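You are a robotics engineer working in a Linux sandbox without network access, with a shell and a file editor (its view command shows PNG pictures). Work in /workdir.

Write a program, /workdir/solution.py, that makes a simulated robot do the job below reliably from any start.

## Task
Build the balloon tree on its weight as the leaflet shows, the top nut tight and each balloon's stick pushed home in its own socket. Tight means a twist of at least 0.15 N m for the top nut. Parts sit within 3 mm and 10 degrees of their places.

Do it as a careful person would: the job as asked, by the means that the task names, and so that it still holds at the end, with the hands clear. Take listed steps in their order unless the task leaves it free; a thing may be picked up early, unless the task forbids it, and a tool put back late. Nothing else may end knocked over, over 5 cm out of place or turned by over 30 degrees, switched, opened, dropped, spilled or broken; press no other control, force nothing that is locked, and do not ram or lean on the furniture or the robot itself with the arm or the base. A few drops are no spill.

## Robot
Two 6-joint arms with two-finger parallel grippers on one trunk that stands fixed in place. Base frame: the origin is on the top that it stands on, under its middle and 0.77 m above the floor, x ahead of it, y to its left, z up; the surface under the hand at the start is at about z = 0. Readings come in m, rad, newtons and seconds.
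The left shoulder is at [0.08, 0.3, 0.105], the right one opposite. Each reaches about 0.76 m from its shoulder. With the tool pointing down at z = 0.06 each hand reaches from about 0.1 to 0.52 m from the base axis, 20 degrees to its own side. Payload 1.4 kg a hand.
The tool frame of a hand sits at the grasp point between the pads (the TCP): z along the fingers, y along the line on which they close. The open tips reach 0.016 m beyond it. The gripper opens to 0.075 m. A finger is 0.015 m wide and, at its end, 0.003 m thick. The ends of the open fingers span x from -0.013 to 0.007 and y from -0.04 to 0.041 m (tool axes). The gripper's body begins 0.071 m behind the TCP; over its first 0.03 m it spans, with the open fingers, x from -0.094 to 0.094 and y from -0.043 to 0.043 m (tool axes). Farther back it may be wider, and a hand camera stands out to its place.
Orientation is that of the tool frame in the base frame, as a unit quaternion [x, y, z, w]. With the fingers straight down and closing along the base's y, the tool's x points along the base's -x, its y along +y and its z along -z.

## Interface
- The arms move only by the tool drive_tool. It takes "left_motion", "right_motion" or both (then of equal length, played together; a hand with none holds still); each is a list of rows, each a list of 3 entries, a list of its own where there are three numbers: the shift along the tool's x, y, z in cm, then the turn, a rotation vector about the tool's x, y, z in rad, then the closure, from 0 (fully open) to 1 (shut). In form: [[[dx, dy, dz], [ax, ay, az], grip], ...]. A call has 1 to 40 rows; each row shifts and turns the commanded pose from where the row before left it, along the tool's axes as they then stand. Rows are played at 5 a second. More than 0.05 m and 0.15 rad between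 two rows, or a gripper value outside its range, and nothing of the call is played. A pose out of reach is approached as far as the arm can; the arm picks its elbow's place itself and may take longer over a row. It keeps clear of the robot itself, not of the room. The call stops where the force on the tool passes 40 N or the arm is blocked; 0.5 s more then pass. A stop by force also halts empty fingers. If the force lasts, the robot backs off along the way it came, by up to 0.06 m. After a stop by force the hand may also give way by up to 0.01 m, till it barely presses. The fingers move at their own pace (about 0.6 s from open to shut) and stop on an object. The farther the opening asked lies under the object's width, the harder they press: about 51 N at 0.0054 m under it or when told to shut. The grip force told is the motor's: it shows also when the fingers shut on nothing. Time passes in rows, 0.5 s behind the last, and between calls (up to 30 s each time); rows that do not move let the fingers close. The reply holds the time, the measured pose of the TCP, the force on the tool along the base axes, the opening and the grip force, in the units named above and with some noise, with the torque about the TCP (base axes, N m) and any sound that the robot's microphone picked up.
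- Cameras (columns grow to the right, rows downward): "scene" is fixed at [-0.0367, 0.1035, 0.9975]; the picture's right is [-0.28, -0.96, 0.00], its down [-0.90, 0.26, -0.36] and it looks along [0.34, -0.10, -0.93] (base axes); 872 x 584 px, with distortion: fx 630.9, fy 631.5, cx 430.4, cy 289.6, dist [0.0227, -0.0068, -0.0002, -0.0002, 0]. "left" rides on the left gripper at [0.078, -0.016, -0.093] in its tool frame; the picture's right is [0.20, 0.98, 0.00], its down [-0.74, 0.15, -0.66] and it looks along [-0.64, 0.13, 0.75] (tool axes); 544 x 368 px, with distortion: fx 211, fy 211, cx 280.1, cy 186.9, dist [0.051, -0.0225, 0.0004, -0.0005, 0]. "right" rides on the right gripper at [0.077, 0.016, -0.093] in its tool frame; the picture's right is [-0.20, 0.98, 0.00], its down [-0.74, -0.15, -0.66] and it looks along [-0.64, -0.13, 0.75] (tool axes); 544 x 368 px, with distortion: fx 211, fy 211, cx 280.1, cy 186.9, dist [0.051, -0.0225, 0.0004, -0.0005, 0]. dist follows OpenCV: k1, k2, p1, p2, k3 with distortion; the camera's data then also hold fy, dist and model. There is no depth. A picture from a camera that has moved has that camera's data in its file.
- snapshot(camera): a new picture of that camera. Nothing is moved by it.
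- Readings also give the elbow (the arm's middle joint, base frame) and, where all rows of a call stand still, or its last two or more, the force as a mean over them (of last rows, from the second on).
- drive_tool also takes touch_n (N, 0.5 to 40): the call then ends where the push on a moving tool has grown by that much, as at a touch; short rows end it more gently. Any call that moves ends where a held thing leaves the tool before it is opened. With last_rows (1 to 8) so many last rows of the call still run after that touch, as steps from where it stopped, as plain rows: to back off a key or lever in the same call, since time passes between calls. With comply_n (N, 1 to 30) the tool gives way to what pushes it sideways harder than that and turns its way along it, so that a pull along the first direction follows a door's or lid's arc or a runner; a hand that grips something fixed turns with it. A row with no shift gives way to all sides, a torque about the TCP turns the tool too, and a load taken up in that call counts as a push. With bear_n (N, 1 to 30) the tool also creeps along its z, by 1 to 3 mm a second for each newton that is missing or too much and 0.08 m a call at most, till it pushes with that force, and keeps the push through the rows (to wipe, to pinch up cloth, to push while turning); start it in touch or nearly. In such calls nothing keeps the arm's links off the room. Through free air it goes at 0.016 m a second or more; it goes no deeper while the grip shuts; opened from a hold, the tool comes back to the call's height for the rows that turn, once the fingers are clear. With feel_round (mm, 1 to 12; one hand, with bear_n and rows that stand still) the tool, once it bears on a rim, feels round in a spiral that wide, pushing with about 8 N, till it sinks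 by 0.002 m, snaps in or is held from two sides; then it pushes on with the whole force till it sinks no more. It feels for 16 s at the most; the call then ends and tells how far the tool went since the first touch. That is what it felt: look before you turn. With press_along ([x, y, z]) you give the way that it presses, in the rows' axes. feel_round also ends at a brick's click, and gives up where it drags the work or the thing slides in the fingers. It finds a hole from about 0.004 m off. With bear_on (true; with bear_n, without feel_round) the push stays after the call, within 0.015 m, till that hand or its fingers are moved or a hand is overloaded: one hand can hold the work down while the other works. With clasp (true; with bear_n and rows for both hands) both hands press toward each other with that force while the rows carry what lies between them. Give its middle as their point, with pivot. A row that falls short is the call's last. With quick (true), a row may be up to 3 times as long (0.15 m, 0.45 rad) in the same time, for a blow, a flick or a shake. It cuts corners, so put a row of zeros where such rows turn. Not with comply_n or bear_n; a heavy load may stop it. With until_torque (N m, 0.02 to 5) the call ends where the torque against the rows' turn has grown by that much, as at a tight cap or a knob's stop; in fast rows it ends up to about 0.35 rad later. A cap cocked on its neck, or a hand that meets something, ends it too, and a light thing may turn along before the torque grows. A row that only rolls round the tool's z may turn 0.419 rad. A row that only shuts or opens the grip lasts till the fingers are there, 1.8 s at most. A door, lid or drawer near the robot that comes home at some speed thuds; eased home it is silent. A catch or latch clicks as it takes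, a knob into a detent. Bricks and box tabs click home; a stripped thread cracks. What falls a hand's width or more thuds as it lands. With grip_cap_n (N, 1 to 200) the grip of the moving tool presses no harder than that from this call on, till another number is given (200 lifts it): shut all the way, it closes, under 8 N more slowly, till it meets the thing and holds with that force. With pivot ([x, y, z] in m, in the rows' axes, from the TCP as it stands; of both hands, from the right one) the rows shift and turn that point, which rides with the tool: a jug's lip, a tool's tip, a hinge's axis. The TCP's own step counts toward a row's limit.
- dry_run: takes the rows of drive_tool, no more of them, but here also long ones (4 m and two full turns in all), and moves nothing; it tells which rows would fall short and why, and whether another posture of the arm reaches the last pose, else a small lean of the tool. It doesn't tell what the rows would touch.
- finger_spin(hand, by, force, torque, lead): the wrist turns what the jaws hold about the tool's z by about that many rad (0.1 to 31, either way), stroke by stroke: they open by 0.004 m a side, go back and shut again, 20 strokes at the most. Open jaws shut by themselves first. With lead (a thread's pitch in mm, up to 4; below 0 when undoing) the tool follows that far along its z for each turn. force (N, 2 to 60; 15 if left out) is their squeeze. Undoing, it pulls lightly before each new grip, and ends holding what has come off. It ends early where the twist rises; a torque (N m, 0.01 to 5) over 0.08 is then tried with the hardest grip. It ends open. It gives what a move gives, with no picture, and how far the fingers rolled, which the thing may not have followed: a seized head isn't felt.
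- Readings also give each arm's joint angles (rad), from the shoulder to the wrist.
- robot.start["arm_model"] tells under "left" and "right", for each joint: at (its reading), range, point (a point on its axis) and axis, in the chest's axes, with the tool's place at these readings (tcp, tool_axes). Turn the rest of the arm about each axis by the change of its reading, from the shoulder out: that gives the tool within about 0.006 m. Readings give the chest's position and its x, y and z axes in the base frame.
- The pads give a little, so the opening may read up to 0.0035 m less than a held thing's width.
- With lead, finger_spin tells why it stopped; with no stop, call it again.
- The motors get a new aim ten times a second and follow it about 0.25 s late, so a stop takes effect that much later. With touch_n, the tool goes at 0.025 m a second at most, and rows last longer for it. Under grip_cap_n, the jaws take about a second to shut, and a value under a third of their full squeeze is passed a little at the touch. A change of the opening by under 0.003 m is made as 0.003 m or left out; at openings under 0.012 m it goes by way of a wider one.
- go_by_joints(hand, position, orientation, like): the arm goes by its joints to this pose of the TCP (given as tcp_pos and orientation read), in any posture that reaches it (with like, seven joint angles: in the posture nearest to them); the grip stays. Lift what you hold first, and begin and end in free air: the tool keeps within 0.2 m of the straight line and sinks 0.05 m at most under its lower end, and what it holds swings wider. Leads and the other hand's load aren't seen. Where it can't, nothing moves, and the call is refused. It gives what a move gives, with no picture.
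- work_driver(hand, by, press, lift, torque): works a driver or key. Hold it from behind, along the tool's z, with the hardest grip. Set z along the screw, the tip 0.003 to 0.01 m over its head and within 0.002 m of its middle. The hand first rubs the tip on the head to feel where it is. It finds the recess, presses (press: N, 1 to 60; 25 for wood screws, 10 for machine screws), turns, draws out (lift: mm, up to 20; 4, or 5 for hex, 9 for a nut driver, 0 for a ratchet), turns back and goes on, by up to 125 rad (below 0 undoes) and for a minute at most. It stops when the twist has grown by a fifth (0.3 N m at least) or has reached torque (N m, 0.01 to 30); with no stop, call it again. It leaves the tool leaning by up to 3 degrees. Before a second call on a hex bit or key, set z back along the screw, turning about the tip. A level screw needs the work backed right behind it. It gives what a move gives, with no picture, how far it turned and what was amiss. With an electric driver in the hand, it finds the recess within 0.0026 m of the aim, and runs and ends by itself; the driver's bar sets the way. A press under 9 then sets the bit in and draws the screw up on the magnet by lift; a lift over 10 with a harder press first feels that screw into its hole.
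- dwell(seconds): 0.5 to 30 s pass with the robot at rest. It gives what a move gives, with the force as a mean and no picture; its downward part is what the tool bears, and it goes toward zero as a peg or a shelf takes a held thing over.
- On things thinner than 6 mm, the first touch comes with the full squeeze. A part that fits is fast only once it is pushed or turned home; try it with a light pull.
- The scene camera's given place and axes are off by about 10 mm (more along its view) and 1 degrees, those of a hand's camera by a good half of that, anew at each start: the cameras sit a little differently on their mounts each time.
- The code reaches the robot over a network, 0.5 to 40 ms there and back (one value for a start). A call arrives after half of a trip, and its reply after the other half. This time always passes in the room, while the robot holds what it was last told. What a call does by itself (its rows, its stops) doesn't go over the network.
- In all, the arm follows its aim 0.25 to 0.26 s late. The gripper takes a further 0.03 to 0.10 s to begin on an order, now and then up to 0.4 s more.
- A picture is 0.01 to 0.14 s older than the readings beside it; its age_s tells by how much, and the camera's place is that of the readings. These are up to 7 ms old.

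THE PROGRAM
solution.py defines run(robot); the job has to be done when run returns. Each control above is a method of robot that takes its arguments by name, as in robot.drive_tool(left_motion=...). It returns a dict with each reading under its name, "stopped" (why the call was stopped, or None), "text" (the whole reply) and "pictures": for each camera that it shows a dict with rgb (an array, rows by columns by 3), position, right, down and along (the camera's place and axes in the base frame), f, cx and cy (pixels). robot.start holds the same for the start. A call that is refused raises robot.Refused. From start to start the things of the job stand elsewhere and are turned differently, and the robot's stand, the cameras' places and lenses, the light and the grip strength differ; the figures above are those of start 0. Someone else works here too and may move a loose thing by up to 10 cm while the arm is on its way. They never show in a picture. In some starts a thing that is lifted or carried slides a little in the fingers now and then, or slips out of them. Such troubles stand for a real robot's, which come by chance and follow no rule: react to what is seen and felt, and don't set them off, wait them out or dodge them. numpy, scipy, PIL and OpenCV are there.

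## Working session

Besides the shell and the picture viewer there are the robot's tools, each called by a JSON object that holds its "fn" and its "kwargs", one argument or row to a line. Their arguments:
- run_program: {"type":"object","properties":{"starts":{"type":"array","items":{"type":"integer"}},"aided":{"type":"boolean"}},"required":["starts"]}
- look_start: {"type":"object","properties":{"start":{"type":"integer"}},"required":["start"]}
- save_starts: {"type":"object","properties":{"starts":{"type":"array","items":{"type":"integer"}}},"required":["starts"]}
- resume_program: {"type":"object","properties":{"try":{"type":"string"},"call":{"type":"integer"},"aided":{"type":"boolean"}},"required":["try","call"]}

Start 0 reads:
t: 0.0
left_tcp_pos: [0.3982, 0.296, 0.1355]
left_orientation: [-0.001, 1.0, -0.003, 0.004]
left_ft_force: [-0.5, 0.3, -0.7]
left_wrist_torque: [-0.01, 0.02, -0.01]
left_finger_gap: 0.0749
left_grip_force: 0.1
left_joint angles: [0.007, 0.428, 0.0, 1.26, 1.445, 1.566, 0.009]
left_elbow: [0.189, 0.2991, 0.3451]
right_tcp_pos: [0.3977, -0.2948, 0.1304]
right_orientation: [0.002, 1.0, 0.004, -0.002]
right_ft_force: [-0.6, 0.0, -0.1]
right_wrist_torque: [0.01, 0.02, 0.01]
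right_finger_gap: 0.0749
right_grip_force: 0.1
right_joint angles: [0.009, 0.436, 0.0, 1.269, 1.438, 1.562, 0.012]
right_elbow: [0.1921, -0.2991, 0.3441]
chest position: [0.0, -0.0001, 0.1049]
chest axes: [[1.0, 0.0, 0.0], [0.0, 1.0, 0.0], [0.0, 0.0, 1.0]]
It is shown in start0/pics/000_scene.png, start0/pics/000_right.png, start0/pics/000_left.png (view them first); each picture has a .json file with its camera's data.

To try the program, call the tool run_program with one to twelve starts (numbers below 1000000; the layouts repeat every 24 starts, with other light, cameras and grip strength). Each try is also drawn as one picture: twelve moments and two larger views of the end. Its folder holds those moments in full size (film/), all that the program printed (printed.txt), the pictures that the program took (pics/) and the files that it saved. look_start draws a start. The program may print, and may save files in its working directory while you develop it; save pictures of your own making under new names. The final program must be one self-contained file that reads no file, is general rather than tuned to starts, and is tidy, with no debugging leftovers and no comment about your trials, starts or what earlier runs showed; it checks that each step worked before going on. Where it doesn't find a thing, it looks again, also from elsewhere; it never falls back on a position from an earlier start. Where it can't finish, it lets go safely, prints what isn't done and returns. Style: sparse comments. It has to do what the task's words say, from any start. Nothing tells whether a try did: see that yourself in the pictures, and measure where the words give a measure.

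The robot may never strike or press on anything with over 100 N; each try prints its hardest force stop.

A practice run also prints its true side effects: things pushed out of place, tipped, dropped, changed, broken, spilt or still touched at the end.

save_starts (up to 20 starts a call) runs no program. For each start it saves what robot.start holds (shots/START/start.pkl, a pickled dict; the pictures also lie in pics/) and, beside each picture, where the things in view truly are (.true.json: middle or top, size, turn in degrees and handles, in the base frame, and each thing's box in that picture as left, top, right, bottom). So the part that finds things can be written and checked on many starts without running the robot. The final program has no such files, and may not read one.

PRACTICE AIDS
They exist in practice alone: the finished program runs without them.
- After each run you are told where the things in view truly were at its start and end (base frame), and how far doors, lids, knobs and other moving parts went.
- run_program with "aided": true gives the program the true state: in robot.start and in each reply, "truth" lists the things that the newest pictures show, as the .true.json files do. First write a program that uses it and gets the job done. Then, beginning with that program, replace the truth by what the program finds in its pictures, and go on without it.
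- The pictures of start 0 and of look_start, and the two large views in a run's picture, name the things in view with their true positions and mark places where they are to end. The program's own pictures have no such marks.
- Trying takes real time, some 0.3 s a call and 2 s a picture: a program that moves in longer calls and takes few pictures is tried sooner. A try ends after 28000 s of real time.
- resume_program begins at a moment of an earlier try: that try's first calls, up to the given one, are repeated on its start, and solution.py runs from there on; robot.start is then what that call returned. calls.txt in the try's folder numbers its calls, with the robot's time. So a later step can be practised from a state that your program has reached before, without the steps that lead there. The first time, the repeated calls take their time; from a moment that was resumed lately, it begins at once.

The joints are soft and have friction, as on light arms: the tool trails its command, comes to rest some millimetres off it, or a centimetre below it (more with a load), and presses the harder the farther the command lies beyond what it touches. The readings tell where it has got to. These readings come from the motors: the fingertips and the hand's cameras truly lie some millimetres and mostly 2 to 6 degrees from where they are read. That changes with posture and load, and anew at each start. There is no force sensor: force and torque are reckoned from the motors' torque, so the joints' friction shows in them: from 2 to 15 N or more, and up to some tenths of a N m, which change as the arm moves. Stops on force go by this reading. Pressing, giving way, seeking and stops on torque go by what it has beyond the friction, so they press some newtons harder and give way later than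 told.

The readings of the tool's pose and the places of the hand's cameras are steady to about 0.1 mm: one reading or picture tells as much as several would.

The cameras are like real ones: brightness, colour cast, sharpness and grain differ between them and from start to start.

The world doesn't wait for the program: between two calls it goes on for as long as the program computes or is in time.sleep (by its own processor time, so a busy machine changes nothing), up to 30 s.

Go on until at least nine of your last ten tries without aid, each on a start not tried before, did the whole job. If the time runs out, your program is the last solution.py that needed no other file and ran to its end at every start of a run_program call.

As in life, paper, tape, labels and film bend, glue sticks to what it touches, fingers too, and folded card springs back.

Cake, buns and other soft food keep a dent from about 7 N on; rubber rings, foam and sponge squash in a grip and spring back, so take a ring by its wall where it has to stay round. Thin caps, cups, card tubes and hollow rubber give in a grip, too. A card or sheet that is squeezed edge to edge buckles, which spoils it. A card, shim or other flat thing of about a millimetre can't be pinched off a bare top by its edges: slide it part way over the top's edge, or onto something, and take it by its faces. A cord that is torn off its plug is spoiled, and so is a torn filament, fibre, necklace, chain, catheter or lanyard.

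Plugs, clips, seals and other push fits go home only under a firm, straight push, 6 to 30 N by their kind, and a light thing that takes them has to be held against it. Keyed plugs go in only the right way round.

```bash
cd /workdir; ls -laR . | head -50; cat start0/pics/*.json; nproc; free -g; python3 -V; pip list 2>/dev/null
```

```text
.:
total 16
drwxr-xr-x  4 agent agent 4096 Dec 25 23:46 .
drwxr-xr-x 22 root  root  4096 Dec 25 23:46 ..
drwxr-xr-x  2 agent agent 4096 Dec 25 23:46 pics
drwxr-xr-x  3 agent agent 4096 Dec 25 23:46 start0

./pics:
total 8
drwxr-xr-x 2 agent agent 4096 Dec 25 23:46 .
drwxr-xr-x 4 agent agent 4096 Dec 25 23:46 ..

./start0:
total 12
drwxr-xr-x 3 agent agent 4096 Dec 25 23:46 .
drwxr-xr-x 4 agent agent 4096 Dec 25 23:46 ..
drwxr-xr-x 2 agent agent 4096 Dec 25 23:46 pics

./start0/pics:
total 1336
drwxr-xr-x 2 agent agent   4096 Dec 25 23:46 .
drwxr-xr-x 3 agent agent   4096 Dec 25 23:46 ..
-rw-r--r-- 1 agent agent    276 Jan  1  1970 000_left.json
-rw-r--r-- 1 agent agent 293007 Jan  1  1970 000_left.png
-rw-r--r-- 1 agent agent    278 Jan  1  1970 000_right.json
-rw-r--r-- 1 agent agent 324670 Jan  1  1970 000_right.png
-rw-r--r-- 1 agent agent    280 Jan  1  1970 000_scene.json
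-rw-r--r-- 1 agent agent 722342 Jan  1  1970 000_scene.png
{"position": [0.3187, 0.2803, 0.2289], "right": [-0.2035, 0.979, -0.0082], "down": [0.7325, 0.1578, 0.6623], "along": [0.6496, 0.1288, -0.7492], "f": 211.0, "cx": 280.1, "cy": 186.9, "fy": 211.0, "dist": [0.051, -0.0225, 0.0004, -0.0005, 0], "model": "radial", "age_s": 0.047}{"position": [0.3187, -0.2801, 0.2235], "right": [0.2066, 0.9784, 0.0072], "down": [0.7404, -0.1611, 0.6526], "along": [0.6396, -0.1295, -0.7577], "f": 211.0, "cx": 280.1, "cy": 186.9, "fy": 211.0, "dist": [0.051, -0.0225, 0.0004, -0.0005, 0], "model": "radial", "age_s": 0.046}{"position": [-0.0367, 0.1035, 0.9975], "right": [-0.2831, -0.9591, 0.0], "down": [-0.8959, 0.2644, -0.3571], "along": [0.3425, -0.1011, -0.9341], "f": 630.9, "cx": 430.4, "cy": 289.6, "fy": 631.5, "dist": [0.0227, -0.0068, -0.0002, -0.0002, 0], "model": "radial", "age_s": 0.029}2
               total        used        free      shared  buff/cache   available
Mem:               3           0           3           0           0           3
Swap:              0           0           0
Python 3.13.15
```

View /workdir/start0/pics/000_scene.png

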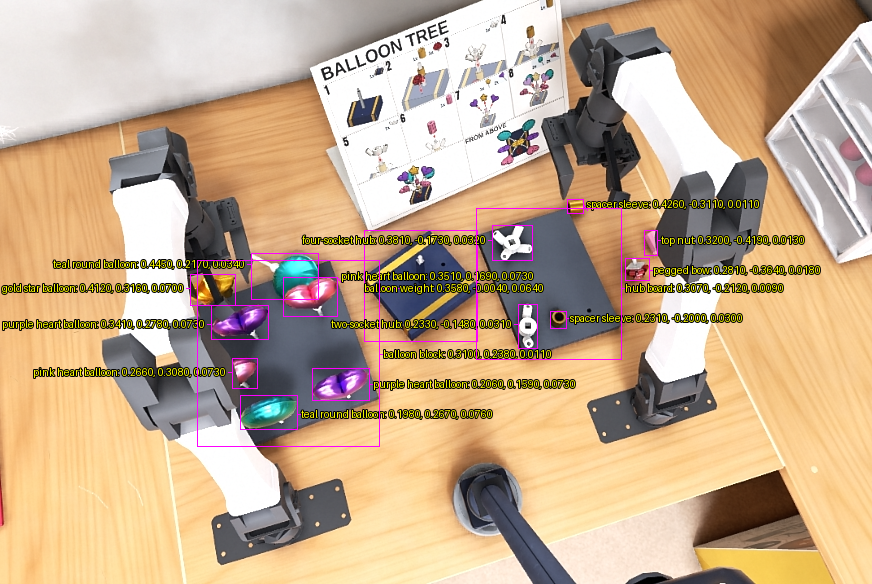

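View /workdir/start0/pics/000_left.png

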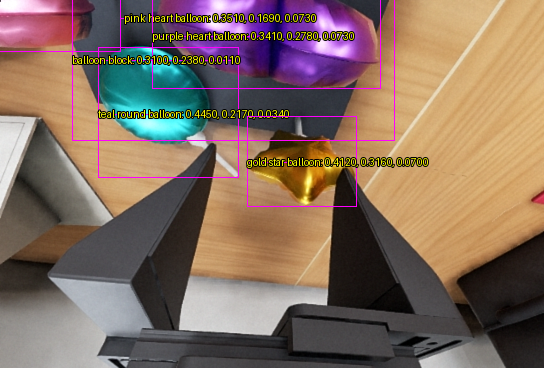

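View /workdir/start0/pics/000_right.png

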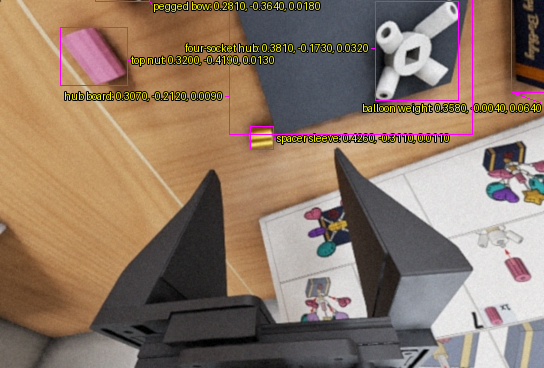

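{"fn": "save_starts", "kwargs": {
  "starts": [0,1,2,3,4,5,6,7,8,9,10,11,12,13,14,15,16,17,18,19]
}}

```text
shots/0: start.pkl, pics/000_scene.true.json, pics/000_right.true.json, pics/000_left.true.json
shots/1: start.pkl, pics/000_scene.true.json, pics/000_right.true.json, pics/000_left.true.json
shots/2: start.pkl, pics/000_scene.true.json, pics/000_right.true.json, pics/000_left.true.json
shots/3: start.pkl, pics/000_scene.true.json, pics/000_right.true.json, pics/000_left.true.json
shots/4: start.pkl, pics/000_scene.true.json, pics/000_right.true.json, pics/000_left.true.json
shots/5: start.pkl, pics/000_scene.true.json, pics/000_right.true.json, pics/000_left.true.json
shots/6: start.pkl, pics/000_scene.true.json, pics/000_right.true.json, pics/000_left.true.json
shots/7: start.pkl, pics/000_scene.true.json, pics/000_right.true.json, pics/000_left.true.json
shots/8: start.pkl, pics/000_scene.true.json, pics/000_right.true.json, pics/000_left.true.json
shots/9: start.pkl, pics/000_scene.true.json, pics/000_right.true.json, pics/000_left.true.json
shots/10: start.pkl, pics/000_scene.true.json, pics/000_right.true.json, pics/000_left.true.json
shots/11: start.pkl, pics/000_scene.true.json, pics/000_right.true.json, pics/000_left.true.json
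shots/12: start.pkl, pics/000_scene.true.json, pics/000_right.true.json, pics/000_left.true.json
shots/13: start.pkl, pics/000_scene.true.json, pics/000_right.true.json, pics/000_left.true.json
shots/14: start.pkl, pics/000_scene.true.json, pics/000_right.true.json, pics/000_left.true.json
shots/15: start.pkl, pics/000_scene.true.json, pics/000_right.true.json, pics/000_left.true.json
shots/16: start.pkl, pics/000_scene.true.json, pics/000_right.true.json, pics/000_left.true.json
shots/17: start.pkl, pics/000_scene.true.json, pics/000_right.true.json, pics/000_left.true.json
shots/18: start.pkl, pics/000_scene.true.json, pics/000_right.true.json, pics/000_left.true.json
shots/19: start.pkl, pics/000_scene.true.json, pics/000_right.true.json, pics/000_left.true.json
```

```bash
cd /workdir; python3 -c "
import numpy, scipy, cv2, PIL; print(numpy.__version__, scipy.__version__, cv2.__version__, PIL.__version__)"; python3 -c "import matplotlib" ; python3 -c "import sklearn"; python3 -c "import torch"; which gcc g++ cc clang; ls shots shots/0 pics | head -60
```

```text
2.3.5 1.16.1 4.12.0 12.3.0
pics:

shots:
0
1
10
11
12
13
14
15
16
17
18
19
2
3
4
5
6
7
8
9

shots/0:
pics
start.pklTraceback (most recent call last):
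  File "<string>", line 1, in <module>
    import matplotlib
ModuleNotFoundError: No module named 'matplotlib'
Traceback (most recent call last):
  File "<string>", line 1, in <module>
    import sklearn
ModuleNotFoundError: No module named 'sklearn'
Traceback (most recent call last):
  File "<string>", line 1, in <module>
    import torch
ModuleNotFoundError: No module named 'torch'
which: no gcc in (/usr/local/sbin:/usr/local/bin:/usr/sbin:/usr/bin:/sbin:/bin)
which: no g++ in (/usr/local/sbin:/usr/local/bin:/usr/sbin:/usr/bin:/sbin:/bin)
which: no cc in (/usr/local/sbin:/usr/local/bin:/usr/sbin:/usr/bin:/sbin:/bin)
which: no clang in (/usr/local/sbin:/usr/local/bin:/usr/sbin:/usr/bin:/sbin:/bin)
```

{"fn": "save_starts", "kwargs": {
  "starts": [20,21,22,23,24,25,26,27,28,29,30,31,32,33,34,35,36,37,38,39]
}}

```text
shots/20: start.pkl, pics/000_scene.true.json, pics/000_right.true.json, pics/000_left.true.json
shots/21: start.pkl, pics/000_scene.true.json, pics/000_right.true.json, pics/000_left.true.json
shots/22: start.pkl, pics/000_scene.true.json, pics/000_right.true.json, pics/000_left.true.json
shots/23: start.pkl, pics/000_scene.true.json, pics/000_right.true.json, pics/000_left.true.json
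shots/24: start.pkl, pics/000_scene.true.json, pics/000_right.true.json, pics/000_left.true.json
shots/25: start.pkl, pics/000_scene.true.json, pics/000_right.true.json, pics/000_left.true.json
shots/26: start.pkl, pics/000_scene.true.json, pics/000_right.true.json, pics/000_left.true.json
shots/27: start.pkl, pics/000_scene.true.json, pics/000_right.true.json, pics/000_left.true.json
shots/28: start.pkl, pics/000_scene.true.json, pics/000_right.true.json, pics/000_left.true.json
shots/29: start.pkl, pics/000_scene.true.json, pics/000_right.true.json, pics/000_left.true.json
shots/30: start.pkl, pics/000_scene.true.json, pics/000_right.true.json, pics/000_left.true.json
shots/31: start.pkl, pics/000_scene.true.json, pics/000_right.true.json, pics/000_left.true.json
shots/32: start.pkl, pics/000_scene.true.json, pics/000_right.true.json, pics/000_left.true.json
shots/33: start.pkl, pics/000_scene.true.json, pics/000_right.true.json, pics/000_left.true.json
shots/34: start.pkl, pics/000_scene.true.json, pics/000_right.true.json, pics/000_left.true.json
shots/35: start.pkl, pics/000_scene.true.json, pics/000_right.true.json, pics/000_left.true.json
shots/36: start.pkl, pics/000_scene.true.json, pics/000_right.true.json, pics/000_left.true.json
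shots/37: start.pkl, pics/000_scene.true.json, pics/000_right.true.json, pics/000_left.true.json
shots/38: start.pkl, pics/000_scene.true.json, pics/000_right.true.json, pics/000_left.true.json
shots/39: start.pkl, pics/000_scene.true.json, pics/000_right.true.json, pics/000_left.true.json
```

```bash
cd /workdir; ls shots/0/pics; cat shots/0/pics/000_scene.true.json; echo; python3 -c "
import pickle
d=pickle.load(open('shots/0/start.pkl','rb'))
for k,v in d.items():
    if k=='pictures':
        for c,p in v.items(): print(c,{a:(b if a!='rgb' else b.shape) for a,b in p.items()})
    else: print(k,':',v)
"
```

```text
000_left.json
000_left.png
000_left.true.json
000_right.json
000_right.png
000_right.true.json
000_scene.json
000_scene.png
000_scene.true.json
{"time_s": 0.0, "things": [{"name": "balloon weight", "centre": [0.358, -0.004, 0.064], "size": [0.13, 0.14, 0.128], "yaw": 22.0, "tilt": 0, "foot_top_z": [0.0, 0.128], "box": [364, 230, 477, 341]}, {"name": "pegged bow", "centre": [0.281, -0.364, 0.018], "size": [0.04, 0.038, 0.039], "yaw": -58.0, "tilt": 129, "foot_top_z": [-0.015, 0.052], "box": [625, 258, 649, 280]}, {"name": "spacer sleeve", "centre": [0.231, -0.2, 0.03], "size": [0.022, 0.022, 0.023], "yaw": -76.0, "tilt": 0, "foot_top_z": [0.018, 0.041], "box": [550, 311, 566, 328]}, {"name": "four-socket hub", "centre": [0.381, -0.173, 0.032], "size": [0.057, 0.057, 0.027], "yaw": -88.0, "tilt": 0, "foot_top_z": [0.018, 0.045], "box": [492, 225, 532, 260]}, {"name": "spacer sleeve", "centre": [0.426, -0.311, 0.011], "size": [0.022, 0.022, 0.023], "yaw": -8.0, "tilt": 90, "foot_top_z": [-0.005, 0.026], "box": [567, 199, 583, 213]}, {"name": "two-socket hub", "centre": [0.233, -0.148, 0.031], "size": [0.075, 0.028, 0.026], "yaw": 161.0, "tilt": 0, "foot_top_z":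 [0.018, 0.044], "box": [518, 304, 537, 348]}, {"name": "pink heart balloon", "centre": [0.266, 0.308, 0.073], "size": [0.079, 0.032, 0.138], "yaw": -86.0, "tilt": 3, "foot_top_z": [0.002, 0.144], "box": [232, 358, 257, 388]}, {"name": "pink heart balloon", "centre": [0.351, 0.169, 0.073], "size": [0.079, 0.032, 0.138], "yaw": -86.0, "tilt": 0, "foot_top_z": [0.004, 0.142], "box": [283, 277, 337, 316]}, {"name": "teal round balloon", "centre": [0.198, 0.267, 0.076], "size": [0.077, 0.032, 0.145], "yaw": -86.0, "tilt": 2, "foot_top_z": [0.004, 0.149], "box": [240, 395, 297, 429]}, {"name": "teal round balloon", "centre": [0.445, 0.217, 0.034], "size": [0.077, 0.032, 0.145], "yaw": 135.0, "tilt": 83, "foot_top_z": [0.001, 0.066], "box": [251, 253, 318, 299]}, {"name": "purple heart balloon", "centre": [0.206, 0.159, 0.073], "size": [0.079, 0.032, 0.138], "yaw": -86.0, "tilt": 2, "foot_top_z": [0.003, 0.143], "box": [312, 368, 369, 400]}, {"name": "purple heart balloon", "centre": [0.341, 0.278, 0.073], "size": [0.079, 0.032, 0.138], "yaw": -86.0, "tilt": 2, "foot_top_z": [0.003, 0.143], "box": [211, 305, 268, 339]}, {"name": "gold star balloon", "centre": [0.412, 0.316, 0.07], "size": [0.075, 0.032, 0.131], "yaw": -85.0, "tilt": 1, "foot_top_z": [0.003, 0.136], "box": [190, 274, 235, 305]}, {"name": "top nut", "centre": [0.32, -0.419, 0.013], "size": [0.026, 0.026, 0.034], "yaw": -88.0, "tilt": 90, "foot_top_z": [-0.001, 0.027], "box": [644, 230, 657, 255]}, {"name": "balloon block", "centre": [0.31, 0.238, 0.011], "size": [0.23, 0.25, 0.022], "yaw": -86.0, "tilt": 0, "foot_top_z": [0.0, 0.022], "box": [197, 260, 379, 446]}, {"name": "hub board", "centre": [0.307, -0.212, 0.009], "size": [0.17, 0.23, 0.018], "yaw": -88.0, "tilt": 0, "foot_top_z": [0.0, 0.018], "box": [476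, 208, 621, 359]}]}
stopped : None
text : t: 0.0
left_tcp_pos: [0.3982, 0.296, 0.1355]
left_orientation: [-0.001, 1.0, -0.003, 0.004]
left_ft_force: [-0.5, 0.3, -0.7]
left_wrist_torque: [-0.01, 0.02, -0.01]
left_finger_gap: 0.0749
left_grip_force: 0.1
left_joint angles: [0.007, 0.428, 0.0, 1.26, 1.445, 1.566, 0.009]
left_elbow: [0.189, 0.2991, 0.3451]
right_tcp_pos: [0.3977, -0.2948, 0.1304]
right_orientation: [0.002, 1.0, 0.004, -0.002]
right_ft_force: [-0.6, 0.0, -0.1]
right_wrist_torque: [0.01, 0.02, 0.01]
right_finger_gap: 0.0749
right_grip_force: 0.1
right_joint angles: [0.009, 0.436, 0.0, 1.269, 1.438, 1.562, 0.012]
right_elbow: [0.1921, -0.2991, 0.3441]
chest position: [0.0, -0.0001, 0.1049]
chest axes: [[1.0, 0.0, 0.0], [0.0, 1.0, 0.0], [0.0, 0.0, 1.0]]
t : 0.0
left_tcp_pos : [0.3982, 0.296, 0.1355]
left_orientation : [-0.001, 1.0, -0.003, 0.004]
left_ft_force : [-0.5, 0.3, -0.7]
left_wrist_torque : [-0.01, 0.02, -0.01]
left_finger_gap : 0.0749
left_grip_force : 0.1
left_joint angles : [0.007, 0.428, 0.0, 1.26, 1.445, 1.566, 0.009]
left_elbow : [0.189, 0.2991, 0.3451]
right_tcp_pos : [0.3977, -0.2948, 0.1304]
right_orientation : [0.002, 1.0, 0.004, -0.002]
right_ft_force : [-0.6, 0.0, -0.1]
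right_wrist_torque : [0.01, 0.02, 0.01]
right_finger_gap : 0.0749
right_grip_force : 0.1
right_joint angles : [0.009, 0.436, 0.0, 1.269, 1.438, 1.562, 0.012]
right_elbow : [0.1921, -0.2991, 0.3441]
chest position : [0.0, -0.0001, 0.1049]
chest axes : [[1.0, 0.0, 0.0], [0.0, 1.0, 0.0], [0.0, 0.0, 1.0]]
scene {'position': array([-0.0367,  0.1035,  0.9975]), 'right': array([-0.2831, -0.9591,  0.    ]), 'down': array([-0.8959,  0.2644, -0.3571]), 'along': array([ 0.3425, -0.1011, -0.9341]), 'f': 630.9, 'cx': 430.4, 'cy': 289.6, 'fy': 631.5, 'dist': array([ 0.0227, -0.0068, -0.0002, -0.0002,  0.    ]), 'model': 'radial', 'age_s': 0.029, 'rgb': (584, 872, 3)}
right {'position': array([ 0.3187, -0.2801,  0.2235]), 'right': array([0.2066, 0.9784, 0.0072]), 'down': array([ 0.7404, -0.1611,  0.6526]), 'along': array([ 0.6396, -0.1295, -0.7577]), 'f': 211.0, 'cx': 280.1, 'cy': 186.9, 'fy': 211.0, 'dist': array([ 0.051 , -0.0225,  0.0004, -0.0005,  0.    ]), 'model': 'radial', 'age_s': 0.046, 'rgb': (368, 544, 3)}
left {'position': array([0.3187, 0.2803, 0.2289]), 'right': array([-0.2035,  0.979 , -0.0082]), 'down': array([0.7325, 0.1578, 0.6623]), 'along': array([ 0.6496,  0.1288, -0.7492]), 'f': 211.0, 'cx': 280.1, 'cy': 186.9, 'fy': 211.0, 'dist': array([ 0.051 , -0.0225,  0.0004, -0.0005,  0.    ]), 'model': 'radial', 'age_s': 0.047, 'rgb': (368, 544, 3)}
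arm_model : {'left': {'at': [0.00768, 0.42743, 0.0, 1.26048, 1.44461, 1.56504, 0.0089], 'range': [[-2.58309, 3.01942], [-1.53589, 2.05949], [0.0, 0.0], [0.03491, 3.05433], [-1.53589, 1.53589], [0.03491, 3.10669], [-2.05949, 2.05949]], 'point': [[0.06, 0.3, -0.0409], [0.08, 0.2998, 0.0], [0.08, 0.2998, 0.0], [0.1894, 0.299, 0.2403], [0.4398, 0.2971, 0.2713], [0.4799, 0.2968, 0.1976], [0.4408, 0.2969, 0.162]], 'axis': [[0.0, 0.0, -1.0], [0.0077, 1.0, 0.0], [0.0, 0.0, 0.0], [0.0077, 1.0, 0.0], [0.0077, 1.0, 0.0], [0.9999, -0.0077, 0.0092], [-0.0092, 0.0058, 0.9999]], 'slides': [False, False, False, False, False, False, False], 'tcp': [0.398, 0.2961, 0.0306], 'tool_axes': [[-1.0, -0.0012, -0.0092], [-0.0011, 1.0, -0.0058], [0.0092, -0.0058, -0.9999]]}, 'right': {'at': [0.00925, 0.4372, 0.0, 1.26903, 1.43902, 1.56207, 0.01257], 'range': [[-2.58309, 3.01942], [-1.53589, 2.05949], [0.0, 0.0], [0.03491, 3.05433], [-1.53589, 1.53589], [0.03491, 3.10669], [-2.05949, 2.05949]], 'point': [[0.06, -0.3, -0.0409], [0.08, -0.2998, 0.0], [0.08, -0.2998, 0.0], [0.1918, -0.2988, 0.2392], [0.4426, -0.2964, 0.2656], [0.4818, -0.2961, 0.1915], [0.4422, -0.2961, 0.1563]], 'axis': [[0.0, 0.0, 1.0], [-0.0093, 1.0, 0.0], [0.0, 0.0, 0.0], [-0.0093, 1.0, 0.0], [-0.0093, 1.0, 0.0], [-1.0, -0.0093, 0.0036], [-0.0036, 0.0087, -1.0]], 'slides': [False, False, False, False, False, False, False], 'tcp': [0.3977, -0.2948, 0.0255], 'tool_axes': [[-1.0, 0.0033, 0.0037], [0.0033, 1.0, 0.0087], [-0.0036, 0.0087, -1.0]]}}
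```

```bash
cd /workdir; mkdir -p v; cat > mont.py <<'E'
import sys, cv2, numpy as np
def mont(ims, cols, out=None):
    h=max(i.shape[0] for i in ims); w=max(i.shape[1] for i in ims)
    rows=(len(ims)+cols-1)//cols
    M=np.zeros((rows*h,cols*w,3),np.uint8)
    for k,i in enumerate(ims):
        M[k//cols*h:k//cols*h+i.shape[0],k%cols*w:k%cols*w+i.shape[1]]=i
    if out: cv2.imwrite(out,M)
    return M
E
python3 -c "
from mont import *
import pickle
im=cv2.imread('shots/0/pics/000_scene.png')
cv2.imwrite('v/a.png',cv2.resize(im[0:240,290:590],None,fx=5,fy=5,interpolation=cv2.INTER_CUBIC))
mont([cv2.imread(f'shots/{s}/pics/000_scene.png') for s in range(1,7)],2,'v/b.png')
"
```

```text
(no output)
```

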